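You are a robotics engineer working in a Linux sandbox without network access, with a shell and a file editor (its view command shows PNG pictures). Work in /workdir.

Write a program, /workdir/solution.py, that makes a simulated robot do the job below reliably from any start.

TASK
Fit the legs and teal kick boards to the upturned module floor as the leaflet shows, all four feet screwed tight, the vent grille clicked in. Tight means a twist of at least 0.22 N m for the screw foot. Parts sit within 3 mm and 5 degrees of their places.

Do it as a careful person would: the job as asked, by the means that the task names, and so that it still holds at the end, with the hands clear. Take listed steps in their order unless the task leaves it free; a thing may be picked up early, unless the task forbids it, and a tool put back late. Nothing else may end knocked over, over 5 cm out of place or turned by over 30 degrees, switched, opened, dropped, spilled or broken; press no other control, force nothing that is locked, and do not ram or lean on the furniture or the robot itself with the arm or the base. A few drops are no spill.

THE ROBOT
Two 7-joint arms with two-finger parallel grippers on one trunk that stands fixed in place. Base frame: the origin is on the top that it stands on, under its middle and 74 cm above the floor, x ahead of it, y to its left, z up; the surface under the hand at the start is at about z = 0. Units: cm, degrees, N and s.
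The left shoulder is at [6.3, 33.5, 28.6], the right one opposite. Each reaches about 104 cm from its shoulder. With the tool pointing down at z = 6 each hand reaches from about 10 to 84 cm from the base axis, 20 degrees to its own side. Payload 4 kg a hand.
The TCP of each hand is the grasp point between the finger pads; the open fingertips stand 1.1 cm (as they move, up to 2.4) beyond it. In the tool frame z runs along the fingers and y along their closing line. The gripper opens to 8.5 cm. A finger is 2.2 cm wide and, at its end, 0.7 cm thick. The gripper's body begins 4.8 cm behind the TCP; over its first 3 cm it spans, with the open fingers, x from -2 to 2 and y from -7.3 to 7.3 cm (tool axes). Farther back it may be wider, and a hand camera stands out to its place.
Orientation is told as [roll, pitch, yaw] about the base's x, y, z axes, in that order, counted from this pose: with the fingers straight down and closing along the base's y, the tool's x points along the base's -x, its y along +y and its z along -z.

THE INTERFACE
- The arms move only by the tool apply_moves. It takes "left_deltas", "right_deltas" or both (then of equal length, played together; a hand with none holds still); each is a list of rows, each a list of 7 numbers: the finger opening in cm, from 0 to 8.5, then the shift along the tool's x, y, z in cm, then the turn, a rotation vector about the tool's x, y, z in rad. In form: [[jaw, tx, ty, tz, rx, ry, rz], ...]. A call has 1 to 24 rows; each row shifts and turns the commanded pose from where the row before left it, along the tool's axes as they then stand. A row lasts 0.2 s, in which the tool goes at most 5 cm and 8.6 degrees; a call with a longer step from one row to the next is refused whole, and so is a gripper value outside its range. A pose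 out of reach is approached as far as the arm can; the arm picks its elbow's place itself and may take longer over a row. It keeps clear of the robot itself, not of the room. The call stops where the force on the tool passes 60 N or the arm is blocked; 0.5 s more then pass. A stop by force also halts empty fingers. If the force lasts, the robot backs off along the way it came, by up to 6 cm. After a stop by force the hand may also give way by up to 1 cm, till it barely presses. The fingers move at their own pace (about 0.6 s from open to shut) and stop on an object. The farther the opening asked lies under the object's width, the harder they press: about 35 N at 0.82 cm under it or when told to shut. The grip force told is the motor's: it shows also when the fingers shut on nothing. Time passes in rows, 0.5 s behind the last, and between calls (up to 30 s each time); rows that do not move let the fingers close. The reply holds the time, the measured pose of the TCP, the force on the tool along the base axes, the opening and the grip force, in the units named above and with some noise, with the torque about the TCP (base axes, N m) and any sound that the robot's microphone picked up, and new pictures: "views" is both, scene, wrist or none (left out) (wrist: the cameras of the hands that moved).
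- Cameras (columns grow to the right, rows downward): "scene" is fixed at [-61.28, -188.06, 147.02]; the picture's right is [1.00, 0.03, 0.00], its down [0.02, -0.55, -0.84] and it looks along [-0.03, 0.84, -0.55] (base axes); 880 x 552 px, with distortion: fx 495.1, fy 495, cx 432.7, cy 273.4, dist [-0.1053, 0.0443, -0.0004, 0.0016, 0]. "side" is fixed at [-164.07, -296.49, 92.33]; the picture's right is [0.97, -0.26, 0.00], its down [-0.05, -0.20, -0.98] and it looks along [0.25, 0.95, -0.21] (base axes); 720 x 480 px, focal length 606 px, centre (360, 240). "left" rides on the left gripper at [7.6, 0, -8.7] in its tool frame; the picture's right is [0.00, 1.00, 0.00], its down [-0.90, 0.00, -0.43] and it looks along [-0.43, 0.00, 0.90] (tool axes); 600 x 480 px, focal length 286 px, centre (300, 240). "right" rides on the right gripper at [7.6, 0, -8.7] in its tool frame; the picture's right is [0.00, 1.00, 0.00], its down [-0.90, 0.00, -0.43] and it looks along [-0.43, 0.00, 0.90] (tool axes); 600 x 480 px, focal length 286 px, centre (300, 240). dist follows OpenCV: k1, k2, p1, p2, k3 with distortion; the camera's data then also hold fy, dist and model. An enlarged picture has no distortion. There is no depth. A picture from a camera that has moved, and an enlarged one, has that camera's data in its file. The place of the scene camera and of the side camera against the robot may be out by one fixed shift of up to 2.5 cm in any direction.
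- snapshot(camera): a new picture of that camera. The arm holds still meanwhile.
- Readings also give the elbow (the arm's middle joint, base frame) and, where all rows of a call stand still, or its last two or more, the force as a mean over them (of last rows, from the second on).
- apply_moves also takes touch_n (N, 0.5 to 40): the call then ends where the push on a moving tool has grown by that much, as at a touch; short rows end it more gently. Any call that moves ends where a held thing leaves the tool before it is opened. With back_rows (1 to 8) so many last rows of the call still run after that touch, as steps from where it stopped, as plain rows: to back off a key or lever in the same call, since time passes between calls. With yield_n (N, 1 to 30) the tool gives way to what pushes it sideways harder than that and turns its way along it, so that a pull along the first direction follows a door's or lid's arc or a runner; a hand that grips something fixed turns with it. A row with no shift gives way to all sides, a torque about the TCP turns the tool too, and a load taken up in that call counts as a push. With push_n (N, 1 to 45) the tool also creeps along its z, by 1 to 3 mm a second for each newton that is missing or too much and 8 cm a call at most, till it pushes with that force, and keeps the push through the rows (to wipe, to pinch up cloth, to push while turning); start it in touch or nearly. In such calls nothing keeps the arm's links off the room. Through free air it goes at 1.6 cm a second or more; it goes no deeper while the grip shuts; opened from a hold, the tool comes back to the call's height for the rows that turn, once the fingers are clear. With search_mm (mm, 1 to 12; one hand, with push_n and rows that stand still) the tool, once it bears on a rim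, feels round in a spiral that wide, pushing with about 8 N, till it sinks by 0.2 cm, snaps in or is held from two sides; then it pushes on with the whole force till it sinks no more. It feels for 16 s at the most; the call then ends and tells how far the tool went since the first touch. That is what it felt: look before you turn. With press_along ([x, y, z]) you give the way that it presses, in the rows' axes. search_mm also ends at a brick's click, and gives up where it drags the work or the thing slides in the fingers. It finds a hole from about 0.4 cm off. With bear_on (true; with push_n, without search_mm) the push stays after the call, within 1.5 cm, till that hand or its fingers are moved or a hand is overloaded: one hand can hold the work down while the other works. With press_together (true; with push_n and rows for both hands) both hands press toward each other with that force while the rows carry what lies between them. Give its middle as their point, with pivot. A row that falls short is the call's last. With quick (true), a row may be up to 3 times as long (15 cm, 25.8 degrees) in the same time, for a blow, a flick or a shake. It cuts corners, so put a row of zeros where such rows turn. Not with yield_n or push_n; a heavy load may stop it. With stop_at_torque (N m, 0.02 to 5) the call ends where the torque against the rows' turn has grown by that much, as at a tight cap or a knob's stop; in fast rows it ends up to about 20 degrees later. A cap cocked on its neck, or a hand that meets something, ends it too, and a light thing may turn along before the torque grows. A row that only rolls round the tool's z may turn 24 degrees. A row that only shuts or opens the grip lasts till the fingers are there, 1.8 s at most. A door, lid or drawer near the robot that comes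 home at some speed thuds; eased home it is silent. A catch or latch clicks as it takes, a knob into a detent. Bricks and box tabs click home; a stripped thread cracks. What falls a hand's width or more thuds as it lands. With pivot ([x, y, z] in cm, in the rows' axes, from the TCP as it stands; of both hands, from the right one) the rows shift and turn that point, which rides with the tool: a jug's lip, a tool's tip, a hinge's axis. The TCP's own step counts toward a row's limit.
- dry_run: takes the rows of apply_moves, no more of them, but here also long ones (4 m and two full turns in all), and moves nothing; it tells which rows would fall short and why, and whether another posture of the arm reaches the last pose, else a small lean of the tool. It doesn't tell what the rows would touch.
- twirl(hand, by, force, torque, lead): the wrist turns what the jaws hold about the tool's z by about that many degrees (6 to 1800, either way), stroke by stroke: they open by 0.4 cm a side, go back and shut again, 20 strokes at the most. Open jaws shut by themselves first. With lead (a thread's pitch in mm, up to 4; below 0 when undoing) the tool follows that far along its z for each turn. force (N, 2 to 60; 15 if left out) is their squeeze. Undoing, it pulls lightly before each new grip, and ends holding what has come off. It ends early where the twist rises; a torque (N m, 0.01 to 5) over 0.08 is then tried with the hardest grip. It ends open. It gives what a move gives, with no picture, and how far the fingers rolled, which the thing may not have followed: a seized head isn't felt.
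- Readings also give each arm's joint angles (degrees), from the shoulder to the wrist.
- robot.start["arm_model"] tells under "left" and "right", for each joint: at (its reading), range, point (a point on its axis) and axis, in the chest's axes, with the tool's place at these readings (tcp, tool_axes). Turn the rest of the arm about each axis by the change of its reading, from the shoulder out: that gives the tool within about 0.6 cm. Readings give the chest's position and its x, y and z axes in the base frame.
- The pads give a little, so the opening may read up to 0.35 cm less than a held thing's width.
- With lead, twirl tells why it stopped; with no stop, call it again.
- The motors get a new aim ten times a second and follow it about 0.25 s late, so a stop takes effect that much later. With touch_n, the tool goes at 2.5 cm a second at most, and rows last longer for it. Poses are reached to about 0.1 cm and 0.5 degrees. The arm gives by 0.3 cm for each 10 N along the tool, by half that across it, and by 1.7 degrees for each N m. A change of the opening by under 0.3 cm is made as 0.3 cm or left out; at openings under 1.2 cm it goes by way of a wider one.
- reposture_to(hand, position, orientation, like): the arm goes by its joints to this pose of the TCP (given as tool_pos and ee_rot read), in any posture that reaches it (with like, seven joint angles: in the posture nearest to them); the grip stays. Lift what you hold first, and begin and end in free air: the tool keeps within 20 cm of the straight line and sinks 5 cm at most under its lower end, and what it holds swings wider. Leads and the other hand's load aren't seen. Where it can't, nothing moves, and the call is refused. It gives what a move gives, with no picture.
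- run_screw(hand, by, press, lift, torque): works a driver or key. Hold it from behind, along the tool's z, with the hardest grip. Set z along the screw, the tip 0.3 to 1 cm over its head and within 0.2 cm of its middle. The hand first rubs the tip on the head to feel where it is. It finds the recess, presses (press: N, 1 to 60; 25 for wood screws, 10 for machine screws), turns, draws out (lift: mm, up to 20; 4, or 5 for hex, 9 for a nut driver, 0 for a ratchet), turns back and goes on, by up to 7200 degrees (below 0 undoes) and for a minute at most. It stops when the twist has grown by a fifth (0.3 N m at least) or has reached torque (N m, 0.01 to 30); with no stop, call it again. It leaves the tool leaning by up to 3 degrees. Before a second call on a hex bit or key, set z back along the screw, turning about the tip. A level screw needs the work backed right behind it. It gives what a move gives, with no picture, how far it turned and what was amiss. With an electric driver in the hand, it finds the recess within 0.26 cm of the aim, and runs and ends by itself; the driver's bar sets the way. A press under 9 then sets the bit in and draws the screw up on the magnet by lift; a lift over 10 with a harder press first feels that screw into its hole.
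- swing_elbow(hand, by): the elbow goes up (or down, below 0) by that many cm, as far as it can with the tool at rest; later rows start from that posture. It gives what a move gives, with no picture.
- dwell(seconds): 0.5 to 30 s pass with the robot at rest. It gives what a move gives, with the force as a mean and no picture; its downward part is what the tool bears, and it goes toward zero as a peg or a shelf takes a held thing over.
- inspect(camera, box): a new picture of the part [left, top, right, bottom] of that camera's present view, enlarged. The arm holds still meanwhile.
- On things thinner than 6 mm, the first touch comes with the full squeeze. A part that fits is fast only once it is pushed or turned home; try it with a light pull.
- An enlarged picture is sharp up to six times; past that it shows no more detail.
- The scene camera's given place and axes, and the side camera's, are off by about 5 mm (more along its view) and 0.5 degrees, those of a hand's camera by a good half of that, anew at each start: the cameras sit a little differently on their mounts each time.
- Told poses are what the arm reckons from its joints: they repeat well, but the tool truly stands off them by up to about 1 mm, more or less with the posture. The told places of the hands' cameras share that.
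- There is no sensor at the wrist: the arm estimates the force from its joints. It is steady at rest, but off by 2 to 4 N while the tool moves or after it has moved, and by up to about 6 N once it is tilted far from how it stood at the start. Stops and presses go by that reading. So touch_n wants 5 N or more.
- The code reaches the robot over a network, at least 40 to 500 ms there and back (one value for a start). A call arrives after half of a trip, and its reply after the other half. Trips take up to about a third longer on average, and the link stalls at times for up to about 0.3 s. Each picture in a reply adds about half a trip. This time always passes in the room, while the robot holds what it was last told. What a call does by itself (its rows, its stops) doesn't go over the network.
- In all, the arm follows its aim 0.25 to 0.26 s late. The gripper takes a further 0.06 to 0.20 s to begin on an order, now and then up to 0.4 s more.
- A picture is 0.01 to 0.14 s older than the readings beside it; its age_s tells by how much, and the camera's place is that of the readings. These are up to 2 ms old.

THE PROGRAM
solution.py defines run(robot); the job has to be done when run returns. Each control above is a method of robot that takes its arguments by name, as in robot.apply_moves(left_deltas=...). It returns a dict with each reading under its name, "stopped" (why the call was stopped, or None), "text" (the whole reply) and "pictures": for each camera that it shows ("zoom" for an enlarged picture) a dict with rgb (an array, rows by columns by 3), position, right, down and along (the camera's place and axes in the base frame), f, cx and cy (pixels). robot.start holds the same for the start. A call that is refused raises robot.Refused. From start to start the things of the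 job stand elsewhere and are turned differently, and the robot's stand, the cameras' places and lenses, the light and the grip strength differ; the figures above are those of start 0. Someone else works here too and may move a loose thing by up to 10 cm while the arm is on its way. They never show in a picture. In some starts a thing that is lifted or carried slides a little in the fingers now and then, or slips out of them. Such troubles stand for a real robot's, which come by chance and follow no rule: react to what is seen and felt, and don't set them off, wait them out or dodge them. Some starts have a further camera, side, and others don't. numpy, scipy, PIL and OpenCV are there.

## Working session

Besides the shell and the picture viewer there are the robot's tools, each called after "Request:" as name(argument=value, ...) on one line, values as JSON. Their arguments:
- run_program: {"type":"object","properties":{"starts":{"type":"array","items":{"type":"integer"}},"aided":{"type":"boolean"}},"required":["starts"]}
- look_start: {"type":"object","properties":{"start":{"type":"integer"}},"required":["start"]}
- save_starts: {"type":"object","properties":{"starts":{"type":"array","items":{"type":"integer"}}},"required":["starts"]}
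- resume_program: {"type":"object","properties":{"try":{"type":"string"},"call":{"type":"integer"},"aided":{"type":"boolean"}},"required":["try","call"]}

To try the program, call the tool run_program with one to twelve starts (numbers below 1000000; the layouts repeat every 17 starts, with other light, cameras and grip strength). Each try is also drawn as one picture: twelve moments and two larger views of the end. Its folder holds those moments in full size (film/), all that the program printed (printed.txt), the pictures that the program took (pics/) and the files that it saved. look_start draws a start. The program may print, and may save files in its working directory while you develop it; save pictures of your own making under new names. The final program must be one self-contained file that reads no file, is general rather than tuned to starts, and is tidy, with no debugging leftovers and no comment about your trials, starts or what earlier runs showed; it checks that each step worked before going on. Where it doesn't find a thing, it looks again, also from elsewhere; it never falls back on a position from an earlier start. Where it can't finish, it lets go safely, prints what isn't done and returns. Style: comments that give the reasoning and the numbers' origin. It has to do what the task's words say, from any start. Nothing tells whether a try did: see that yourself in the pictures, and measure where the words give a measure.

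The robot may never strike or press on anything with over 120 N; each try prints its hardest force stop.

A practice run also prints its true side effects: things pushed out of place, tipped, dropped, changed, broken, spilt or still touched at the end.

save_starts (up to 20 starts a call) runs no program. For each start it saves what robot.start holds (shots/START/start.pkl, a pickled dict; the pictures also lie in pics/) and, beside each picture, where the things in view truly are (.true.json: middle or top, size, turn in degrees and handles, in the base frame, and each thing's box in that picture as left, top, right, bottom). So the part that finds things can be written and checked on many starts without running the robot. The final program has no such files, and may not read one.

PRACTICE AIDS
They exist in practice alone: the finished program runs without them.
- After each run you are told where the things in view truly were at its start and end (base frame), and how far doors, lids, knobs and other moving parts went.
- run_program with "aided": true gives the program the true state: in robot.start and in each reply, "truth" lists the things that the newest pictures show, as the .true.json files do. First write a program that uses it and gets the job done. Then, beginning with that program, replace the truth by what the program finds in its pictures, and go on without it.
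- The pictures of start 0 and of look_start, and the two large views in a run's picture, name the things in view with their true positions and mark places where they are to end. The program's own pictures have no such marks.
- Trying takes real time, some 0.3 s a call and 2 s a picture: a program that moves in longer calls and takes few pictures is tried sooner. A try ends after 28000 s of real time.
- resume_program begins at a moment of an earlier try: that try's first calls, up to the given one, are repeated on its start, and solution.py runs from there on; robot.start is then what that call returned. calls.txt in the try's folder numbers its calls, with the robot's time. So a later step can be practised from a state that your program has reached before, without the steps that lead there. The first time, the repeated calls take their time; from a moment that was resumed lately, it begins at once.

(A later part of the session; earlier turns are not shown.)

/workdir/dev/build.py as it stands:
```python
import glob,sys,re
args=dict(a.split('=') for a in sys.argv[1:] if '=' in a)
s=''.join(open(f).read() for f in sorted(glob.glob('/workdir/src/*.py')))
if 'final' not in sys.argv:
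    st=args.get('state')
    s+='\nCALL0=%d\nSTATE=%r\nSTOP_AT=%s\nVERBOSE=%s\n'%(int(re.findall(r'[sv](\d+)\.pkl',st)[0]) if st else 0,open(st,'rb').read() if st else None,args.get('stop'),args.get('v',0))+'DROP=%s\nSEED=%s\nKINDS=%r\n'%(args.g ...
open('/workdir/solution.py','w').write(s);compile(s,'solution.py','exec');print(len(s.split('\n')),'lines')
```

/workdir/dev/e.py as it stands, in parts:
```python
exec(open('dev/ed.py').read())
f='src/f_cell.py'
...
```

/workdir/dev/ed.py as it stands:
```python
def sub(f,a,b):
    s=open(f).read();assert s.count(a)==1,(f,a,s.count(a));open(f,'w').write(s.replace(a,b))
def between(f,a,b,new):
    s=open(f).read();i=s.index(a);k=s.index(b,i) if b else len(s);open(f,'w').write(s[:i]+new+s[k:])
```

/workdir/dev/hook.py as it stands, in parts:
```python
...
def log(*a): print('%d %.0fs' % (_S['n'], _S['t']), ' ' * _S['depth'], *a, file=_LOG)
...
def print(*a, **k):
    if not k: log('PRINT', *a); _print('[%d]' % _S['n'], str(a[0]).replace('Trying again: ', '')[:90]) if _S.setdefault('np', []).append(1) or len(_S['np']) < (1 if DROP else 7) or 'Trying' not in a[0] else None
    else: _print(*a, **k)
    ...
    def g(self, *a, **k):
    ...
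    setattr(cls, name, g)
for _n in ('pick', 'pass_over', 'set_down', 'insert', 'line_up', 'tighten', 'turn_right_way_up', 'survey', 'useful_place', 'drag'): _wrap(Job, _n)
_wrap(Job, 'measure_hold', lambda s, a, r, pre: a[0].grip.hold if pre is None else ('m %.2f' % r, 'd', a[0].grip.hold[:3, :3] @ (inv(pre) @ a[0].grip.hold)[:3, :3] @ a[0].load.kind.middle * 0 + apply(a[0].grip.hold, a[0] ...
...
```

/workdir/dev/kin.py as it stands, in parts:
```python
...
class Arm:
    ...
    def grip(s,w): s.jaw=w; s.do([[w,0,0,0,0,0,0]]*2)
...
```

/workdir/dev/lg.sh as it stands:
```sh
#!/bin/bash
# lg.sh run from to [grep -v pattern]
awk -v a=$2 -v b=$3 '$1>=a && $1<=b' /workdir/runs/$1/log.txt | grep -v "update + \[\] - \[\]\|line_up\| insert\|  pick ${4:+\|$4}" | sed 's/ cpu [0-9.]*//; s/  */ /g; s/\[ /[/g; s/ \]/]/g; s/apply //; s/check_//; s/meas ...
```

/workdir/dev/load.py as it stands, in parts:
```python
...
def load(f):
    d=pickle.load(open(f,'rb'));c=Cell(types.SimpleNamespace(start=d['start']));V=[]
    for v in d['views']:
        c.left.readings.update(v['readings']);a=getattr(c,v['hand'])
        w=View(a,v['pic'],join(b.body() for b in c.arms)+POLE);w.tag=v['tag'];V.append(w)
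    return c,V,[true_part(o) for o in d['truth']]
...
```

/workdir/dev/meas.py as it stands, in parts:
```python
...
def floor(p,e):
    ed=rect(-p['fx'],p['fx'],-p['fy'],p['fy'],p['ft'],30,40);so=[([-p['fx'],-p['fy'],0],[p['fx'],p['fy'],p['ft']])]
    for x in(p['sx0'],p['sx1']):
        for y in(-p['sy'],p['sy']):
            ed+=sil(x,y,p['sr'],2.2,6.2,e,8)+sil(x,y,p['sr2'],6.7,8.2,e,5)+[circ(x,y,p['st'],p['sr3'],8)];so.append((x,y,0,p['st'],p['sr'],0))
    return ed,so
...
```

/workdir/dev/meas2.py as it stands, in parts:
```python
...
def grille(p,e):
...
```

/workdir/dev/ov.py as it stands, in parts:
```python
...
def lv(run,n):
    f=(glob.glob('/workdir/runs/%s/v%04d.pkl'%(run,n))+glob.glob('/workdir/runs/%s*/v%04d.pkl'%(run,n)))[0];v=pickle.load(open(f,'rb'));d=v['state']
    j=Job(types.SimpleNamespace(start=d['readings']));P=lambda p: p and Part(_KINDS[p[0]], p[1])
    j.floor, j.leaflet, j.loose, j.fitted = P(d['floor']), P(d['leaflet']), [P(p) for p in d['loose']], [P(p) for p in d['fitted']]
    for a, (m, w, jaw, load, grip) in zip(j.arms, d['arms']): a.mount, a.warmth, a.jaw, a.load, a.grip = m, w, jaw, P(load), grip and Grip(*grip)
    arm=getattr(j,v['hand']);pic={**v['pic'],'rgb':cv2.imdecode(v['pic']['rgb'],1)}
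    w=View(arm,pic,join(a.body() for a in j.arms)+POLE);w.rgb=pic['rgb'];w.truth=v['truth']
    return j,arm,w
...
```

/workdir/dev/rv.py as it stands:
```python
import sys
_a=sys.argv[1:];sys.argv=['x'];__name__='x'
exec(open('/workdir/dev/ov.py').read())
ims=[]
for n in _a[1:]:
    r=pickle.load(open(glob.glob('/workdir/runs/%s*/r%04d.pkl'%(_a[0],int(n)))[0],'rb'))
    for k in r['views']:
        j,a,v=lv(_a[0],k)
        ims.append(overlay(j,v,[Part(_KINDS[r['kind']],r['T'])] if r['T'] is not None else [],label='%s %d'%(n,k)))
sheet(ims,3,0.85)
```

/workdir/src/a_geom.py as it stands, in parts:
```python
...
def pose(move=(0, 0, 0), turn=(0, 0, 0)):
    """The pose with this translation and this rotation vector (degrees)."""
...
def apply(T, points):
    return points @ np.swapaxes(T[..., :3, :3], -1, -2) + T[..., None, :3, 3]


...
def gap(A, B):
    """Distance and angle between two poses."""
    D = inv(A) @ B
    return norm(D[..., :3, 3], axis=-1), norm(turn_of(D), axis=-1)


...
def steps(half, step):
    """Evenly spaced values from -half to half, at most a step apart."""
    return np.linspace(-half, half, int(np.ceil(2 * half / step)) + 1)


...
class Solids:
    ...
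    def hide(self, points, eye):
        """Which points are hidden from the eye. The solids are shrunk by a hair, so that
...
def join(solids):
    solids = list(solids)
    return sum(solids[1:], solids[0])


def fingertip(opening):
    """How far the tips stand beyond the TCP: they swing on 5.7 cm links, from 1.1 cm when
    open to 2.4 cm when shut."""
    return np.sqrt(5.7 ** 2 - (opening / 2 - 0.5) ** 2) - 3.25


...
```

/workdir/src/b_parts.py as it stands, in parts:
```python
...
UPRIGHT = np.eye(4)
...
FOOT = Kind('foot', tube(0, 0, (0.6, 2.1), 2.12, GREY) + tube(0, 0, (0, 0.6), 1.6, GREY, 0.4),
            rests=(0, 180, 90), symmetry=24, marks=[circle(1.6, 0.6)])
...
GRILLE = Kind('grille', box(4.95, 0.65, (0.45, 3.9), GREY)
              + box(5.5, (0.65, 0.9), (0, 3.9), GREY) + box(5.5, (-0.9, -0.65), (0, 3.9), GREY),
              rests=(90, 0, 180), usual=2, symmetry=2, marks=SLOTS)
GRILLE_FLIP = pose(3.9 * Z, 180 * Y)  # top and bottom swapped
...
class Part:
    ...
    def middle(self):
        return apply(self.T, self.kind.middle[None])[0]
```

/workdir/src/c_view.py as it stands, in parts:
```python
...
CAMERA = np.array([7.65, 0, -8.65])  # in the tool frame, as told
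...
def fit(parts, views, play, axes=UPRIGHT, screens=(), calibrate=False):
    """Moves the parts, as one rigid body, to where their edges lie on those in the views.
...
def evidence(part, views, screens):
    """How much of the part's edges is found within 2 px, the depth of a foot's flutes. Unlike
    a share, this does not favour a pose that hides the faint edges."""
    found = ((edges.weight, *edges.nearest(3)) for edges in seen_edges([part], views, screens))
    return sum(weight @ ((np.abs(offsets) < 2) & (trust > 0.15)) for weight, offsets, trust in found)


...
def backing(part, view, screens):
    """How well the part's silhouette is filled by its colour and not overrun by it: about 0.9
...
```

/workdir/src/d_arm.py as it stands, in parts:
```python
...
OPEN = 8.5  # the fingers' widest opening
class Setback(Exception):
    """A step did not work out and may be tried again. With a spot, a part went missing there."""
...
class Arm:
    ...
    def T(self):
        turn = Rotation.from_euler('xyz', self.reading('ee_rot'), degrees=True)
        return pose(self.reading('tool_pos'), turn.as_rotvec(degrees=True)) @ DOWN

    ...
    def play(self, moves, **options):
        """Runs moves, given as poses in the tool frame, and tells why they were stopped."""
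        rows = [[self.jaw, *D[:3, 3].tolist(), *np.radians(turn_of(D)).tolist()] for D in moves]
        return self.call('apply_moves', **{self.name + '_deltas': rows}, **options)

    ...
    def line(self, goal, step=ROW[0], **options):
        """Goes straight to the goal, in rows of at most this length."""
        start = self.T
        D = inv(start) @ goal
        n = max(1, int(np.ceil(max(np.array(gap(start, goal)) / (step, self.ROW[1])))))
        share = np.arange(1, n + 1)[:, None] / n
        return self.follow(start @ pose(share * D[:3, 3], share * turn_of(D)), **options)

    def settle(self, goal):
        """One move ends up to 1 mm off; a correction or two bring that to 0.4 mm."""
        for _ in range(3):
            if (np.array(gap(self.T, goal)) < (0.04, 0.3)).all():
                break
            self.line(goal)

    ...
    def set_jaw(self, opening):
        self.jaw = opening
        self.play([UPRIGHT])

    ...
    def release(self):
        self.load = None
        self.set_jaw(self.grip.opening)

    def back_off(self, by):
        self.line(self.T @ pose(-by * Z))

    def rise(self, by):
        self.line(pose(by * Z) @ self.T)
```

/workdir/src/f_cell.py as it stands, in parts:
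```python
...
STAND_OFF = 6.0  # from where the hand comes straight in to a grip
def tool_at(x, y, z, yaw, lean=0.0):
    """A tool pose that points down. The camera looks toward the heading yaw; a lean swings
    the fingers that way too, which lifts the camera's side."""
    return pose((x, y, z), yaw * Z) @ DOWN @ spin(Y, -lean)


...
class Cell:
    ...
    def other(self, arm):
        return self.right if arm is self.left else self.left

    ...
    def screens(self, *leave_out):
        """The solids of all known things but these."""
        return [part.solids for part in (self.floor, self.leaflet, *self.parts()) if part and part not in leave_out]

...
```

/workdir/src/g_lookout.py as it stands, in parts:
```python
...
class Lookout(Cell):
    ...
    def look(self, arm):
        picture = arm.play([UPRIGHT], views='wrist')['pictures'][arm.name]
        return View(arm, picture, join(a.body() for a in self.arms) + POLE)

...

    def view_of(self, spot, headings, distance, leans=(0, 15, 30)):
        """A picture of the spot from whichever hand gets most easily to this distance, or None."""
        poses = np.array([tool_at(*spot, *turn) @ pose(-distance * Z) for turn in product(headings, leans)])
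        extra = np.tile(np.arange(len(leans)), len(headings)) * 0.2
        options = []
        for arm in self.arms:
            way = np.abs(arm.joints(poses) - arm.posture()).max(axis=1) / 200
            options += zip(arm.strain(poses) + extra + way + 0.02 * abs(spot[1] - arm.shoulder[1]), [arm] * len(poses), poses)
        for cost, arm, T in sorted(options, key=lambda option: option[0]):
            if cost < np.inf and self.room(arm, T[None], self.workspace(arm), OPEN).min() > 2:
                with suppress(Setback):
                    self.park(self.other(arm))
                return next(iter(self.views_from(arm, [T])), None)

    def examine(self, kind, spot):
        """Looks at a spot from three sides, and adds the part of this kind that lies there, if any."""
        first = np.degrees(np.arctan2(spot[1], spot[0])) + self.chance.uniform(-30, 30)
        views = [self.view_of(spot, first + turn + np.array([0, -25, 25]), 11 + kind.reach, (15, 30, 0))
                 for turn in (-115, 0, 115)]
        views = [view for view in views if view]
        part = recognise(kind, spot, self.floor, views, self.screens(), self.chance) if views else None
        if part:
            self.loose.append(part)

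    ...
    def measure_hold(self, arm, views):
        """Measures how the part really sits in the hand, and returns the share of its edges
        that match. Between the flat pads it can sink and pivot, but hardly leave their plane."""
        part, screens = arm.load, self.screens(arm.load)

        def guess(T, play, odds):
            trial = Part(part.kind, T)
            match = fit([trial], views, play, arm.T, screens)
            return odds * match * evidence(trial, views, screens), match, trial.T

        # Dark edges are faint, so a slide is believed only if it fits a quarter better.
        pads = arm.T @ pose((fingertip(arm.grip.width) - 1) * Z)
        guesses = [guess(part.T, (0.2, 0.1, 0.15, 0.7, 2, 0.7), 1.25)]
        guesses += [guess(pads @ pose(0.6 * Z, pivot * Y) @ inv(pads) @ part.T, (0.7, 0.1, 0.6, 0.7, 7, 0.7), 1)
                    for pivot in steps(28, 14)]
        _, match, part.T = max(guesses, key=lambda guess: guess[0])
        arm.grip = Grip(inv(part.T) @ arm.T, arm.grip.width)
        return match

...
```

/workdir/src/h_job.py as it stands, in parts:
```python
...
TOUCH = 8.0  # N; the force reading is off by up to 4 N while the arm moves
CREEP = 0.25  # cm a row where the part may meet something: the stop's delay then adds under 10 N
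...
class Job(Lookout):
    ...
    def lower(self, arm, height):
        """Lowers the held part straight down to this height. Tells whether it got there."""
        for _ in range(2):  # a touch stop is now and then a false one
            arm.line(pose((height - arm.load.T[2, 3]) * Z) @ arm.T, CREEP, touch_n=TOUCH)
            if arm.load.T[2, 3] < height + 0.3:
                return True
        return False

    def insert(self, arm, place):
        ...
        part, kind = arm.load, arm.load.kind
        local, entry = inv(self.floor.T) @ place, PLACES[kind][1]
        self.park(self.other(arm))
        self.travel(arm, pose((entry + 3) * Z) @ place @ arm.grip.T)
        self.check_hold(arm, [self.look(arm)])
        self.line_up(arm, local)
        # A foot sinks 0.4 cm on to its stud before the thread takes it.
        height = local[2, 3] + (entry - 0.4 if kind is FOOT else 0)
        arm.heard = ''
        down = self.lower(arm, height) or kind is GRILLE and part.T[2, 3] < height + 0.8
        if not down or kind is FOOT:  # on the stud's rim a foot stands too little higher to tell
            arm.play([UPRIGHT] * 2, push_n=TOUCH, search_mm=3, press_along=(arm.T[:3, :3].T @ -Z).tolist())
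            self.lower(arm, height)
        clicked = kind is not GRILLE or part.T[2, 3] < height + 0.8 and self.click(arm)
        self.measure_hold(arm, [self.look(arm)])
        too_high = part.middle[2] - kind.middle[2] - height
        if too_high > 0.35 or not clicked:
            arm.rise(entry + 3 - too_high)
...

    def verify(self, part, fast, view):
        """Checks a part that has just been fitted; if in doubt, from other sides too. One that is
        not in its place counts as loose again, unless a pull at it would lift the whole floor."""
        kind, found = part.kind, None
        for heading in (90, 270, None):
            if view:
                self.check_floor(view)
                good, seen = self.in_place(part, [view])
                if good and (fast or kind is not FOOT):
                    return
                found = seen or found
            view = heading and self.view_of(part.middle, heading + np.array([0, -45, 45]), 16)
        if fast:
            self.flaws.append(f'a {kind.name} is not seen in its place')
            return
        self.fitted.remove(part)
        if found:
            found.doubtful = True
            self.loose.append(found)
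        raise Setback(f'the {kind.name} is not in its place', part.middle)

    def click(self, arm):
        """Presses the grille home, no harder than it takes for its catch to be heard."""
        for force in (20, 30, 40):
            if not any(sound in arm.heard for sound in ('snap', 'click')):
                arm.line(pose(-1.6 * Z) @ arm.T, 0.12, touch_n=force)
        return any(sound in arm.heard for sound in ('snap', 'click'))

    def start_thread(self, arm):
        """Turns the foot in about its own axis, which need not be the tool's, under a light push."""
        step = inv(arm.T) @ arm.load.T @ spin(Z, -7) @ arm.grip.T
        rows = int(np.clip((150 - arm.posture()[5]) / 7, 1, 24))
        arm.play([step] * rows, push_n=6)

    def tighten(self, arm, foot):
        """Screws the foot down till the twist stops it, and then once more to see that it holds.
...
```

```bash
cd /workdir && W=150 dev/lg.sh 035_start310 276 330 "travel\|floor\|twirl\|choose None" | head -50; W=150 dev/lg.sh 035_start300 280 292 "travel\|floor\|twirl\|choose None"; W=150 dev/lg.sh 035_start303 200 312 "travel\|floor\|twirl\|choose None" | grep -B3 -A3 PRINT
```

```text
276 846s hold m 0.51 d [-0. 0.04 0.05] [-0.05 0.01 0.] at [46.44 -8.12 9.03]
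278 850s hold m 0.49 d [0.02 0.02 0.01] [-0.04 0. 0.] at [26.43 -14.61 12.56]
282 853s hold m 0.48 d [0.01 -0.03 0.] [-0.01 0.01 -0.] at [26.45 -14.49 10.27]
286 856s hold m 0.59 d [-0.16 0.01 0.23] [0.02 -25.36 0.01] at [26.22 -14.71 9.99]
286 856s PRINT Trying again: the foot has slid in the fingers.
286 856s useful_place right
286 856s choose [31. -28. 1.05] left grip [0. 0. 2.92] [0. 0. -1.] q [-68. 63. 52. 0. 64. 7.]
286 856s set_down right 
288 863s hold m 0.49 d [0.08 0.04 -0.16] [0.01 24.99 -0.02] at [31.06 -27.96 9.27]
288 863s PRINT Trying again: the foot has slid in the fingers.
290 869s hold m 0.46 d [0.03 -0.02 -0.03] [-0.01 -0.01 -0.] at [26.56 -14.72 12.64]
294 873s hold m 0.57 d [0.14 -0.03 0.01] [0.02 -17.03 0.03] at [26.72 -14.57 10.24]
294 873s PRINT Trying again: the foot has slid in the fingers.
294 873s useful_place right
294 873s choose [31. -28. 1.05] left grip [0. 0. 2.92] [0. 0. -1.] q [-68. 63. 52. 0. 64. 7.]
294 873s set_down right 
296 879s hold m 0.54 d [-0.11 0.04 -0.05] [-0.03 17.74 -0.03] at [30.95 -27.92 8.99]
296 879s PRINT Trying again: the foot has slid in the fingers.
296 879s useful_place right
296 879s choose [31. -28. 1.05] left grip [0. 0. 2.92] [0. 0. -1.] q [-68. 63. 52. 0. 64. 7.]
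296 879s set_down right 
298 886s hold m 0.52 d [-0.03 -0.01 0.01] [0.01 -0.36 0.] at [30.94 -28.05 9.12]
299 889s . r 13 {'touch_n': 12.0} [31.07 -27.94 4.93] F [-0.8 -0.3 0.4] w 4.23 
300 891s . r 8 {'touch_n': 8.0} [31.05 -27.92 2.98] F [-1.6 -0.3 -0.2] w 4.23 
309 908s recognise foot [31. -28. 1.] 3 (array([31.11, -27.92, 1.05]), array([0., -0., 1.]))
309 908s choose [13.52 -13.71 1.05] left grip [0. 0. 2.92] [0. 0. -1.] q [-81. 43. 101. 0. 36. -6.]
313 926s confirm 0.86 [0.02 0.01 -0.]
315 929s . l 9 {'touch_n': 10.0} [13.52 -13.69 2.88] F [-1.2 -1.1 0.3] w 6.19 
318 933s hold m 0.48 d [-0.03 -0.03 -0.] [0. -0.36 0.] at [13.51 -13.65 9.06]
320 937s hold m 0.47 d [0.03 0.07 0.01] [0.02 -0.07 0.] at [26.64 4.27 12.54]
322 939s hold m 0.58 d [0.09 -0. -0.21] [-0.04 7.72 0.01] at [26.62 4.34 10.47]
325 942s hold m 0.53 d [-0.23 0.01 0.37] [0.01 -10.48 0.01] at [26.28 4.34 9.94]
325 942s PRINT Trying again: the foot has slid in the fingers.
327 945s hold m 0.57 d [0. 0.02 -0.] [-0.01 0.57 0.] at [26.39 -14.73 12.49]
280 864s confirm 0.83 [-0.06 0. 0.]
282 867s . r 9 {'touch_n': 10.0} [47.1 -52.51 2.91] F [0.8 0. 1.5] w 6.32 
285 870s hold m 0.56 d [-0.09 0.1 0.02] [0.09 0.39 -0.01] at [46.97 -52.43 9.04]
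287 875s hold m 0.60 d [0.03 0.01 0.15] [0.05 -19.06 -0.03] at [26.75 -14.64 12.47]
287 875s PRINT Trying again: the foot has slid in the fingers.
287 875s useful_place right
287 875s choose [31. -28. 1.05] left grip [0. 0. 2.92] [0. 0. -1.] q [-68. 63. 52. 0. 64. 7.]
287 875s set_down right 
289 882s hold m 0.64 d [-0.25 0. 0.14] [0. 15.13 0.] at [31.12 -27.81 8.8]
289 882s PRINT Trying again: the foot has slid in the fingers.
292 892s . r swing 0 {'by': 20} [26.3 4.28 14.8] F [0.3 -1.2 0.9] w 4.17 
206 405s set_down right 
208 414s . r swing 0 {'by': 20} [38.96 -32.64 11.06] F [-0.5 1.2 -2.6] w 4.17 
209 414s hold m 0.64 d [-0.02 0.01 -0.14] [0.01 21.77 -0.01] at [38.98 -32.09 9.2]
209 414s PRINT Trying again: the foot has slid in the fingers.
211 420s hold m 0.64 d [0.02 0.01 -0.01] [0.02 0.24 -0.] at [38.44 4.73 12.49]
215 424s hold m 0.62 d [0.03 0. -0.02] [0.02 0.35 -0.] at [38.45 4.67 10.24]
219 428s hold m 0.54 d [0.02 0. -0.02] [0.04 0.24 -0.] at [38.35 4.57 10.34]
--
289 961s choose [31. -28. 1.05] left grip [0. 0. 2.92] [0. 0. -1.] q [-68. 63. 52. 0. 64. 7.]
294 975s confirm 0.88 [0.07 0.03 0.]
296 979s . l 9 {'touch_n': 10.0} [31.15 -27.92 2.96] F [0.4 0.8 1.] w 6.33 
299 983s PRINT Trying again: the fingers missed the foot.
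299 983s choose [31.07 -27.97 1.05] right grip [0. 0. 2.92] [0. 0. -1.] q [11. 30. 142. -0. 8. -4.]
304 997s confirm 0.03 [-0.85 0.53 -0.]
304 997s update + [('foot', [29.0, -22.2, 1.0], 1.0)] - []
304 997s PRINT Trying again: the foot is not where it was.
311 1013s recognise foot [29. -22.2 1.] 3 None
```

```bash
cd /workdir && sed -n '/^283 /,/^316 /p' runs/035_start303/log.txt | cut -c1-260 | grep -v "choose None"; python dev/ov.py 035_start 310:282 310:286 310:290 310:294 310:325 300:287 crop=170,150,430,370 sc=2 cols=3
```

```text
283 948s   measure_hold m 0.70 d [-0.09  0.02  0.01] [ 0.03  1.01 -0.01] at [ 28.61 -39.83   9.05] cpu 0.1
283 948s  useful_place right
283 948s   choose [ 31.   -28.     1.05] left grip [0.   0.   2.92] [ 0.  0. -1.] q [-68.  63.  52.   0.  64.   7.] cpu 0.8
283 948s  set_down right 
284 951s   travel r [ 31.57 -27.83  11.11] [ 12.  24. 122.  -1.  50.  -2.] [ -4.  26. -21. 122.  11.  51. -10.] cpu 0.0
285 952s   measure_hold m 0.63 d [ 0.   -0.02 -0.02] [ 0.03  0.2  -0.01] at [ 30.98 -28.     9.03] cpu 0.1
285 952s   update + [] - [] cpu 0.0
286 956s   . r apply 12 {'touch_n': 12.0} [ 31.54 -27.85   5.07] F [1.1 2.4 0.1] w 4.2  
287 958s   . r apply 9 {'touch_n': 8.0} [ 31.53 -27.85   3.11] F [2.1 1.5 3. ] w 4.2  
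289 961s  pick 
289 961s   choose [ 31.   -28.     1.05] left grip [0.   0.   2.92] [ 0.  0. -1.] q [-68.  63.  52.   0.  64.   7.] cpu 1.1
290 965s   travel r [ 28.   -52.85  32.  ] [-42.  -1. 105.  -0.  76.  -1.] [-40.  -1.   2. 105.   0.  76.   2.] cpu 0.0
293 974s   travel l [ 31.   -28.     8.92] [-68.  59.  50.  -0.  71.   8.] [64. 60. -8. 50.  8. 71.  4.] cpu 0.0
294 975s   confirm 0.88 [0.07 0.03 0.  ]
294 975s   update + [] - [] cpu 0.0
296 979s   . l apply 9 {'touch_n': 10.0} [ 31.15 -27.92   2.96] F [0.4 0.8 1. ] w 6.33  
299 983s  PRINT Trying again: the fingers missed the foot.
299 983s  pick 
299 983s   choose [ 31.07 -27.97   1.05] right grip [0.   0.   2.92] [ 0.  0. -1.] q [ 11.  30. 142.  -0.   8.  -4.] cpu 1.3
301 991s   travel l [28.   43.15 32.  ] [ 25.  -9. 112.  -0.  77.   8.] [ -2. -10.  19. 112.   3.  77.   3.] cpu 0.1
303 996s   travel r [ 31.07 -27.97   8.92] [ 11.  18. 138.   0.  24.  -4.] [ -6.  20. -21. 138.  16.  25. -14.] cpu 0.0
304 997s   confirm 0.03 [-0.85  0.53 -0.  ]
304 997s   update + [('foot', [29.0, -22.2, 1.0], 1.0)] - [] cpu 0.1
304 997s  PRINT Trying again: the foot is not where it was.
305 1000s  travel r [ 30.59 -19.22  13.59] [ 36.  22. 119.  -8.  54. -19.] [  9.  26. -36. 118.  23.  58.   1.] cpu 0.0
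307 1004s  travel r [ 26.99 -19.43  13.59] [ 51.  12. 135. -23.  40. -57.] [  9.  19. -51. 133.  39.  48.  36.] cpu 0.0
310 1012s  travel r [ 30.15 -25.3   13.59] [  0.  13. 133.  22.  41.  52.] [-15.  14. -18. 133. -16.  40. -59.] cpu 0.1
311 1013s  recognise foot [ 29.  -22.2   1. ] 3 None cpu 4.3
312 1020s  travel r [ 30.22 -27.44  26.  ] [ 13.  -5. 120.  -0.  64.  58.] [-10.  -4. -21. 120.  -2.  64. -55.] cpu 0.0
313 1021s  update + [('foot', [29.0, -22.1, 1.1], 1.0)] - [] cpu 0.1
314 1024s  travel r [ 31.95 -20.5   13.59] [ 26.  23. 116.  -1.  56.  -2.] [  2.  27. -33. 116.  15.  58. -15.] cpu 0.0
316 1029s  travel r [ 26.3  -20.11  13.59] [ 52.   8. 140. -27.  34. -69.] [  5.  15. -54. 139.  43.  42.  50.] cpu 0.0
```

View /workdir/pics/m.png

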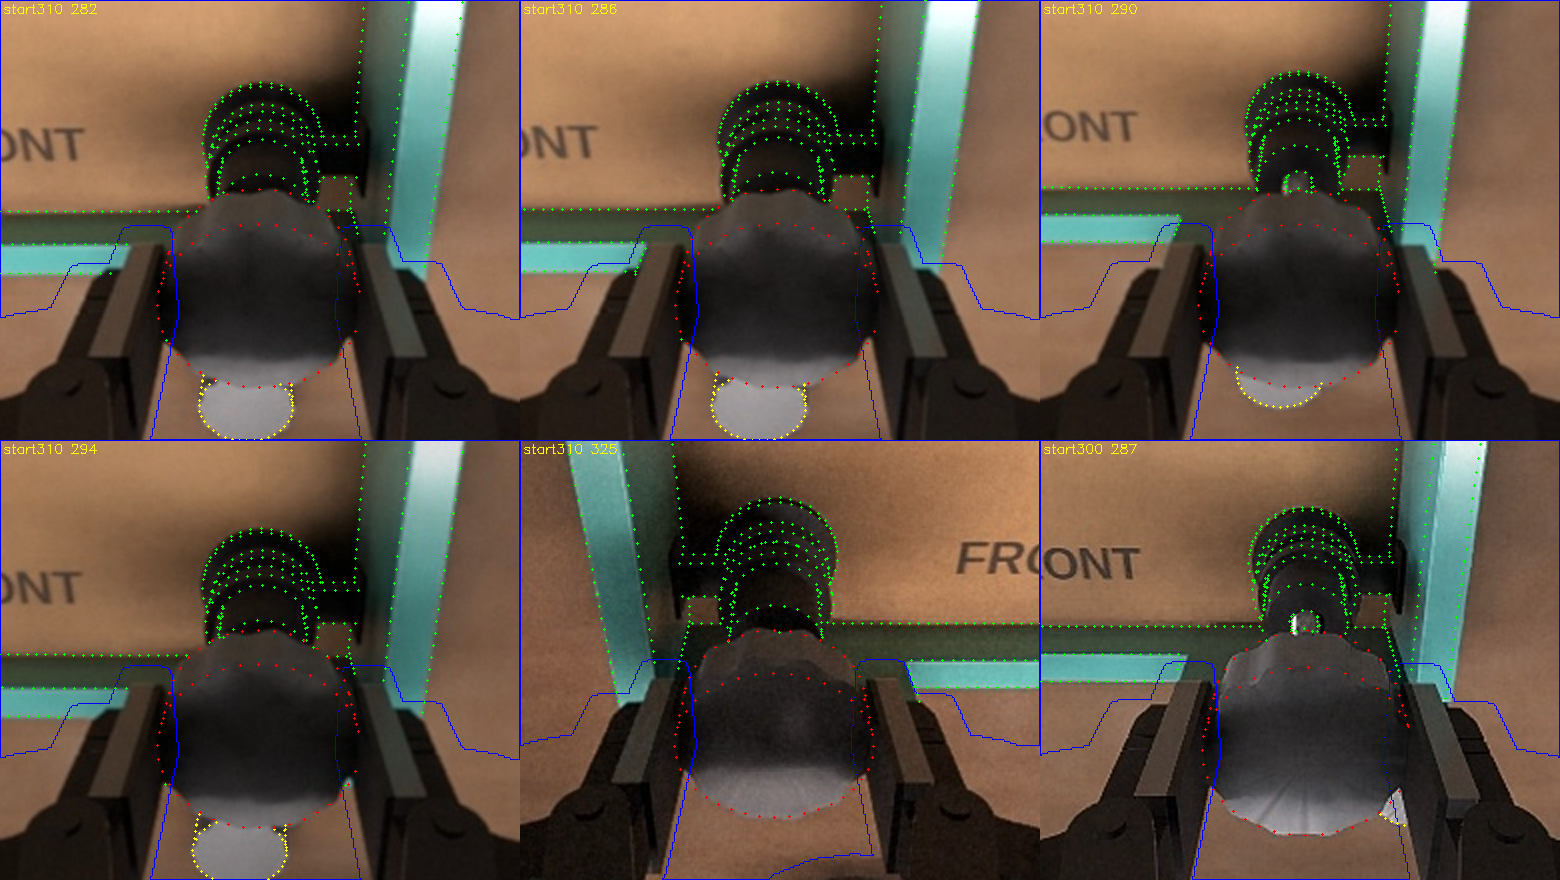

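```bash
cd /workdir && cat > dev/sl.py <<'E'
import sys,re
_a=sys.argv[1:];sys.argv=['x'];__name__='x'
exec(open('/workdir/dev/ov.py').read())
for f in sorted(sum((glob.glob('/workdir/runs/%s*/log.txt'%r) for r in _a),[])):
    run=f.split('/')[-2];prev=None
    for l in open(f):
        if ' pick ' in l: prev=None
        if ' measure_hold ' in l:
            n=int(l.split()[0]);m=float(l.split()[4]);d,t=[np.array(x.split(),float) for x in re.findall(r'\[([^\]]*)\]',l)[:2]]
            if norm(d)>0.45 or norm(t)>4:
                j,a,v=lv(run,n);a=a if a.load else j.other(a);part=a.load;scr=j.screens(part)
                def guess(T,play):
                    tr=Part(part.kind,T);mm=fit([tr],[v],play,a.T,scr);return mm,evidence(tr,[v],scr),backing(tr,v,scr),tr.T
                pads=a.T@pose((fingertip(a.grip.width)-1)*Z)
                g0=guess(part.T,(0.2,0.1,0.15,0.7,2,0.7))
                g1=max([guess(pads@pose(0.6*Z,p*Y)@inv(pads)@part.T,(0.7,0.1,0.6,0.7,7,0.7)) for p in steps(28,14)],key=lambda g:g[0]*g[1])
                print(run[:3],run[9:],n,part.kind.name[:5],'prev',prev,'| still m%.2f e%.0f b%.2f | slid m%.2f e%.0f b%.2f | ratio %.2f'%(*g0[:3],*g1[:3],g1[0]*g1[1]/g0[0]/g0[1]),d,'%.0f'%t[1])
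            prev=m
E
python dev/sl.py 023 028 034 035
```

```text
023 13 404 grill prev 0.79 | still m0.63 e59 b0.57 | slid m0.74 e66 b0.56 | ratio 1.32 [-0.22 -0.02  0.7 ] -1
023 15 358 foot prev None | still m0.46 e44 b0.95 | slid m0.52 e39 b0.90 | ratio 1.02 [-0.19  0.02  0.38] -5
023 15 372 foot prev None | still m0.40 e41 b0.96 | slid m0.60 e41 b0.91 | ratio 1.50 [-0.41  0.03  0.83] -30
023 15 386 foot prev None | still m0.40 e42 b0.98 | slid m0.45 e49 b0.98 | ratio 1.30 [-0.12  0.03  0.42] -4
023 15 400 foot prev None | still m0.46 e41 b0.97 | slid m0.52 e41 b0.98 | ratio 1.13 [-0.    0.04  0.82] 20
023 15 414 foot prev None | still m0.44 e40 b0.97 | slid m0.54 e45 b0.98 | ratio 1.38 [-0.24  0.01  0.38] -4
023 15 428 foot prev None | still m0.47 e42 b0.97 | slid m0.48 e49 b0.98 | ratio 1.18 [-0.21  0.02  0.45] -4
023 2 389 grill prev 0.8 | still m0.64 e63 b1.00 | slid m0.76 e78 b1.00 | ratio 1.50 [-0.19  0.01  0.33] -6
023 7 375 grill prev 0.83 | still m0.62 e81 b1.00 | slid m0.81 e101 b1.00 | ratio 1.65 [-0.15  0.03  0.62] 1
023 8 320 foot prev 0.51 | still m0.43 e47 b1.00 | slid m0.51 e47 b1.00 | ratio 1.19 [-0.41 -0.02  1.13] 10
028 202 96 leg prev 0.69 | still m0.59 e69 b0.74 | slid m0.78 e80 b0.76 | ratio 1.52 [ 0.12 -0.02  0.58] -1
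028 202 279 foot prev None | still m0.53 e42 b0.98 | slid m0.66 e49 b0.97 | ratio 1.47 [-0.34 -0.    0.39] -3
028 203 155 leg prev None | still m0.56 e62 b0.93 | slid m0.74 e68 b0.95 | ratio 1.44 [-0.33  0.01  0.62] 9
028 203 556 foot prev 0.63 | still m0.53 e50 b0.98 | slid m0.65 e58 b0.98 | ratio 1.40 [ 0.01 -0.02 -0.18] 6
028 205 541 foot prev None | still m0.50 e49 b1.00 | slid m0.58 e58 b1.00 | ratio 1.37 [-0.03 -0.04 -0.2 ] 6
034 203 521 foot prev None | still m0.36 e43 b0.99 | slid m0.59 e38 b0.97 | ratio 1.46 [-0.23  0.01  0.49] 29
034 203 607 foot prev 0.52 | still m0.53 e46 b0.98 | slid m0.66 e52 b0.97 | ratio 1.37 [ 0.11 -0.04  0.04] -17
034 203 609 foot prev 0.62 | still m0.58 e43 b0.97 | slid m0.61 e48 b0.99 | ratio 1.18 [-0.32  0.04  0.18] 14
035 300 287 foot prev 0.56 | still m0.47 e40 b1.00 | slid m0.57 e42 b1.00 | ratio 1.29 [0.03 0.01 0.15] -19
035 300 289 foot prev 0.6 | still m0.57 e41 b0.99 | slid m0.54 e47 b1.00 | ratio 1.09 [-0.25  0.    0.14] 15
035 301 305 foot prev 0.57 | still m0.56 e35 b1.00 | slid m0.70 e36 b1.00 | ratio 1.28 [-0.4  -0.01  0.39] -28
035 302 402 foot prev 0.7 | still m0.50 e34 b0.95 | slid m0.71 e53 b1.00 | ratio 2.20 [ 0.28 -0.02  0.3 ] 5
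035 302 473 grill prev 0.91 | still m0.72 e85 b0.99 | slid m0.79 e107 b1.00 | ratio 1.39 [-0.04  0.02  0.83] 6
035 303 206 foot prev None | still m0.43 e42 b1.00 | slid m0.59 e42 b1.00 | ratio 1.37 [-0.07  0.01  0.2 ] -20
035 303 209 foot prev 0.6 | still m0.50 e38 b1.00 | slid m0.68 e53 b1.00 | ratio 1.94 [-0.02  0.01 -0.14] 22
035 303 340 foot prev 0.46 | still m0.41 e50 b1.00 | slid m0.60 e45 b1.00 | ratio 1.31 [-0.11  0.    0.16] -22
035 303 454 grill prev 0.76 | still m0.60 e71 b0.80 | slid m0.78 e103 b0.89 | ratio 1.88 [-0.74 -0.01 -0.16] 10
035 303 470 grill prev 0.69 | still m0.39 e68 b0.83 | slid m0.80 e102 b0.94 | ratio 3.06 [ 0.59  0.   -0.55] 19
035 304 257 foot prev 0.6 | still m0.58 e38 b1.00 | slid m0.68 e40 b1.00 | ratio 1.24 [-0.01  0.02 -0.18] 6
035 306 308 foot prev 0.64 | still m0.56 e33 b1.00 | slid m0.64 e40 b1.00 | ratio 1.37 [ 0.33 -0.02 -0.2 ] 6
035 306 434 grill prev 0.68 | still m0.62 e123 b0.72 | slid m0.64 e143 b0.78 | ratio 1.19 [-0.59  0.05 -0.43] 16
035 308 348 foot prev 0.62 | still m0.44 e43 b1.00 | slid m0.71 e37 b1.00 | ratio 1.38 [-0.14 -0.02  0.22] -30
035 308 352 foot prev 0.68 | still m0.22 e9 b0.92 | slid m0.63 e45 b0.99 | ratio 13.67 [0.29 0.07 0.4 ] 30
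035 308 413 grill prev 0.91 | still m0.76 e65 b1.00 | slid m0.81 e77 b0.97 | ratio 1.27 [0.   0.06 0.7 ] 6
035 309 272 foot prev 0.61 | still m0.55 e48 b0.99 | slid m0.61 e59 b1.00 | ratio 1.35 [ 0.1  -0.   -0.16] 5
035 310 286 foot prev 0.48 | still m0.41 e43 b0.99 | slid m0.50 e47 b0.96 | ratio 1.34 [-0.16  0.01  0.23] -25
035 310 288 foot prev 0.59 | still m0.54 e37 b0.99 | slid m0.52 e49 b0.99 | ratio 1.26 [ 0.08  0.04 -0.16] 25
035 310 294 foot prev 0.46 | still m0.46 e42 b0.99 | slid m0.59 e47 b0.98 | ratio 1.43 [ 0.14 -0.03  0.01] -17
035 310 296 foot prev 0.57 | still m0.57 e39 b0.99 | slid m0.62 e51 b1.00 | ratio 1.43 [-0.11  0.04 -0.05] 18
035 310 322 foot prev 0.47 | still m0.49 e46 b0.98 | slid m0.52 e50 b0.62 | ratio 1.18 [ 0.09 -0.   -0.21] 8
035 310 325 foot prev 0.58 | still m0.44 e46 b0.95 | slid m0.56 e49 b0.95 | ratio 1.38 [-0.23  0.01  0.37] -10
035 310 374 foot prev 0.54 | still m0.46 e44 b1.00 | slid m0.55 e46 b1.00 | ratio 1.27 [-0.02  0.    0.03] -4
035 311 112 leg prev None | still m0.38 e54 b1.00 | slid m0.88 e99 b0.87 | ratio 4.28 [0.38 0.06 0.73] 2
035 311 255 foot prev None | still m0.44 e43 b0.92 | slid m0.55 e50 b0.93 | ratio 1.46 [0.   0.04 0.04] 6
035 311 257 foot prev 0.48 | still m0.53 e45 b0.99 | slid m0.59 e51 b0.99 | ratio 1.27 [-0.24  0.03  0.37] -11
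035 311 259 foot prev 0.59 | still m0.41 e44 b1.00 | slid m0.58 e51 b1.00 | ratio 1.62 [ 0.13  0.02 -0.2 ] 8
035 311 296 foot prev 0.52 | still m0.56 e47 b1.00 | slid m0.61 e54 b1.00 | ratio 1.25 [ 0.09  0.02 -0.18] 6
035 311 328 foot prev None | still m0.53 e47 b1.00 | slid m0.50 e55 b0.86 | ratio 1.10 [-0.15  0.03  0.29] -18
035 311 402 grill prev 0.82 | still m0.66 e66 b0.94 | slid m0.78 e106 b0.94 | ratio 1.87 [-0.28 -0.02  0.82] 3
```

```bash
cd /workdir && cat dev/rr.py; sed -n '/^316 /,/^330 /p' runs/035_start303/log.txt | cut -c1-200 | grep "recog\|PRINT\|choose \["; grep -h "recognise.* None" runs/0{28,3}*/log.txt | awk '{print $4}' | sort | uniq -c; python dev/rv.py 035_start303 311
```

```text
# re-run recognise on saved cases: rr.py run:n ...
import sys
_a=sys.argv[1:];sys.argv=['x'];__name__='x'
exec(open('/workdir/dev/ov.py').read())
ims=[]
for c in _a:
    run,n=c.split(':')
    r=pickle.load(open(glob.glob('/workdir/runs/%s*/r%04d.pkl'%(run,int(n)))[0],'rb'));run=os.path.basename(os.path.dirname(glob.glob('/workdir/runs/%s*/r%04d.pkl'%(run,int(n)))[0]))
    L=[lv(run,k) for k in r['views']];j=L[-1][0];V=[l[2] for l in L];t=time.process_time()
    p=recognise(_KINDS[r['kind']],r['spot'],j.floor,V,j.screens(),np.random.default_rng(0))
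    print(c,r['kind'],p and (p.middle,p.T[2,:3],'like %.2f'%likeness(Part(p.kind,p.T),V,j.screens(),(0.1,)*6),ring_shares(p,V,j.screens())),'%.1fs'%(time.process_time()-t))
    for v in V:
        x,y=np.clip(v.pixels((p.middle if p else r['spot'])[None])[0].astype(int),(150,120),(450,360))
        ims.append(overlay(j,v,[p] if p else [],crop=(x-150,y-120,x+150,y+120),sc=1.3,label=c,mask=False))
    ims+=[ims[-1]*0]*(3-len(V))
sheet(ims,3)
320 1038s  recognise foot [ 29.  -22.1   1.1] 3 (array([ 29.  , -22.13,   1.05]), array([0., 0., 1.])) cpu 6.2
320 1038s   choose [ 29.   -22.13   1.05] left grip [0.   0.   2.92] [ 0.  0. -1.] q [-67.  55.  71.   0.  53.  23.] cpu 2.9
      1 foot
     18 grille
     12 short
```

View /workdir/pics/m.png

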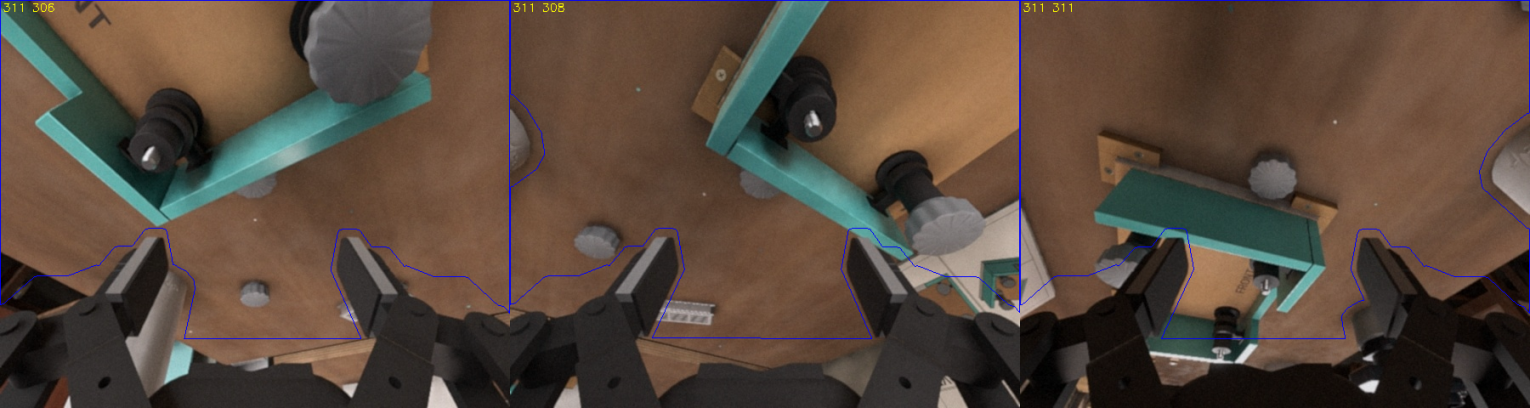

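```bash
cd /workdir && python - <<'E'
exec(open('dev/ed.py').read())
f='src/g_lookout.py'
sub(f,"""        extra = np.tile(np.arange(len(leans)), len(headings)) * 0.2
""","""        extra = np.tile(np.arange(len(leans)), len(headings)) * 0.2
        extra += [2 * self.hidden(spot, eye) for eye, in apply(poses, CAMERA[None])]
""")
sub(f,"""    def view_of(self, spot,""","""    def hidden(self, spot, eye):
        return join(self.screens()).hide(spot[None], eye)[0]

    def view_of(self, spot,""")
sub(f,"""        views = [view for view in views if view]
""","""        views = [view for view in views if view]
        views = [view for view in views if not self.hidden(spot, view.eye)] or views
""")
sub(f,"""        # Dark edges are faint, so a slide is believed only if it fits a quarter better.
""","""        # Dark edges are faint, so a slide is believed only if it fits a quarter better; on a foot,
        # whose top mirrors the hand and so shows false edges, it must fit better still.
""")
sub(f,"(0.2, 0.1, 0.15, 0.7, 2, 0.7), 1.25)]","(0.2, 0.1, 0.15, 0.7, 2, 0.7), 1.6 if part.kind is FOOT else 1.25)]")
f='src/h_job.py'
between(f,"        arm.heard = ''\n","    def verify(",'''        # The grille is let go once it is halfway down its notch: held, it may wedge there.
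        enough = height + (2 if kind is GRILLE else 0.35)
        self.lower(arm, height)
        if part.T[2, 3] > enough or kind is FOOT:  # on the stud's rim a foot stands too little higher to tell
            arm.play([UPRIGHT] * 2, push_n=TOUCH, search_mm=3, press_along=(arm.T[:3, :3].T @ -Z).tolist())
            self.lower(arm, height)
        self.measure_hold(arm, [self.look(arm)])
        reached = part.middle[2] - kind.middle[2]
        if reached > enough:
            arm.rise(height + entry + 3 - reached)
            raise Setback(f'the {kind.name} did not go in')
        if kind is FOOT:
            self.start_thread(arm)
        arm.release()
        part.T = self.floor.T @ local
        self.fitted.append(part)
        fast = kind is FOOT and self.tighten(arm, part) or kind is GRILLE and self.click(arm, part)
        arm.back_off(STAND_OFF)
        self.verify(part, fast, self.look(arm))

''')
between(f,"    def click(self, arm):","    def start_thread(",'''    def click(self, arm, grille):
        """Presses the grille home with the shut fingertips, no harder than it takes for its catch
        to be heard. One that will not go home counts as loose again."""
        tools = grille.T @ GRILLE.symmetry @ tool_at(0, 0, 3.9 + fingertip(0), 0)
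        home = tools[gap(arm.T, tools)[1].argmin()]
        arm.back_off(STAND_OFF)
        arm.set_jaw(0.0)
        arm.settle(pose(2.5 * Z) @ home)
        arm.line(home, CREEP, touch_n=TOUCH)
        arm.heard = ''
        for force in (20, 30, 40):
            arm.line(pose(-1.6 * Z) @ home, CREEP / 2, touch_n=force)
            if 'snap' in arm.heard or 'click' in arm.heard:
                break
        too_high = arm.T[2, 3] - home[2, 3]
        arm.rise(2)
        arm.set_jaw(OPEN)
        if too_high < 0.22 or 'snap' in arm.heard or 'click' in arm.heard:
            return True
        # Upside down it has no channel to take the board's edge, and stands 0.45 cm too high.
        grille.T, grille.doubtful = pose(too_high * Z) @ grille.T @ GRILLE_FLIP, too_high > 0.8
        self.fitted.remove(grille)
        self.loose.append(grille)
        raise Setback('the grille did not click in', grille.middle)

''')
sub(f,"""            arm.line(pose((height - arm.load.T[2, 3]) * Z) @ arm.T, CREEP, touch_n=TOUCH)
            if arm.load.T[2, 3] < height + 0.3:
                return True
        return False
""","""            arm.line(pose((height - arm.load.T[2, 3]) * Z) @ arm.T, CREEP, touch_n=TOUCH)
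            if arm.load.T[2, 3] < height + 0.3:
                return
""")
sub(f,'''straight down to this height. Tells whether it got there."""''','''straight down to this height, or till it meets something."""''')
f='dev/hook.py'
sub(f,"'useful_place', 'drag')","'useful_place', 'drag', 'click')")
E
sed -n '/def insert/,/def verify/p' src/h_job.py; python dev/build.py state=runs/035_start306/v0402.pkl
```

```text
    def insert(self, arm, place):
        """Lowers the held part into its place and lets go of it there."""
        part, kind = arm.load, arm.load.kind
        local, entry = inv(self.floor.T) @ place, PLACES[kind][1]
        self.park(self.other(arm))
        self.travel(arm, pose((entry + 3) * Z) @ place @ arm.grip.T)
        self.check_hold(arm, [self.look(arm)])
        self.line_up(arm, local)
        # A foot sinks 0.4 cm on to its stud before the thread takes it.
        height = local[2, 3] + (entry - 0.4 if kind is FOOT else 0)
        # The grille is let go once it is halfway down its notch: held, it may wedge there.
        enough = height + (2 if kind is GRILLE else 0.35)
        self.lower(arm, height)
        if part.T[2, 3] > enough or kind is FOOT:  # on the stud's rim a foot stands too little higher to tell
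            arm.play([UPRIGHT] * 2, push_n=TOUCH, search_mm=3, press_along=(arm.T[:3, :3].T @ -Z).tolist())
            self.lower(arm, height)
        self.measure_hold(arm, [self.look(arm)])
        reached = part.middle[2] - kind.middle[2]
        if reached > enough:
            arm.rise(height + entry + 3 - reached)
            raise Setback(f'the {kind.name} did not go in')
        if kind is FOOT:
            self.start_thread(arm)
        arm.release()
        part.T = self.floor.T @ local
        self.fitted.append(part)
        fast = kind is FOOT and self.tighten(arm, part) or kind is GRILLE and self.click(arm, part)
        arm.back_off(STAND_OFF)
        self.verify(part, fast, self.look(arm))

    def verify(self, part, fast, view):
1908 lines
```

Request:
resume_program(try="035_start306", call=402)

```text
start 306: the program ran to its end; ended at 1800 s after 71 calls; force stops 0; side effects: none; picture: runs/036_start306/film.png
truly, at the start (base frame, cm): plinth leg middle [14.7, -36.0, 2.8], turned 165.0 degrees; plinth leg middle [14.7, -45.3, 2.8], turned -38.0 degrees; plinth leg middle [57.4, -43.3, 2.8], turned -99.0 degrees; plinth leg middle [32.2, -26.2, 2.8], turned -107.0 degrees; short kick board middle [34.5, 18.0, 3.4], turned 0.0 degrees; short kick board middle [34.5, 27.0, 3.4], turned 0.0 degrees; long kick board middle [35.5, 35.8, 3.4], turned 0.0 degrees; screw foot middle [35.3, -37.6, 1.1], turned 139.0 degrees; screw foot middle [23.7, -40.9, 1.1], turned -39.0 degrees; screw foot middle [47.3, -10.5, 1.1], turned -102.0 degrees; vent grille middle [44.4, -33.1, 0.9], turned 115.0 degrees; plinth leaflet middle [61.9, -8.2, 13.3], turned -90.0 degrees; module floor middle [32.5, -5.0, 4.3], turned -90.0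 degrees
truly, at the end (base frame, cm): plinth leg middle [38.3, 4.5, 4.6], turned 90.0 degrees; plinth leg middle [26.6, -14.5, 4.6], turned 68.0 degrees; plinth leg middle [38.3, -14.5, 4.6], turned -53.0 degrees; plinth leg middle [26.6, 4.4, 4.6], turned -61.0 degrees; short kick board middle [32.4, 5.8, 4.7], turned -180.0 degrees; short kick board middle [32.4, -16.0, 4.7], turned 0.0 degrees; long kick board middle [25.4, -5.0, 4.7], turned -91.0 degrees; screw foot middle [26.7, -14.5, 8.4], turned -166.0 degrees; screw foot middle [38.3, 4.5, 8.4], turned -165.0 degrees; screw foot middle [26.7, 4.5, 8.4], turned 47.0 degrees; screw foot middle [38.3, -14.5, 8.4], turned 133.0 degrees; vent grille middle [23.1, -5.0, 5.7], turned 89.0 degrees
[429] the grille did not click in.
[473] Done: legs, kick boards, feet and grille are fitted.
```

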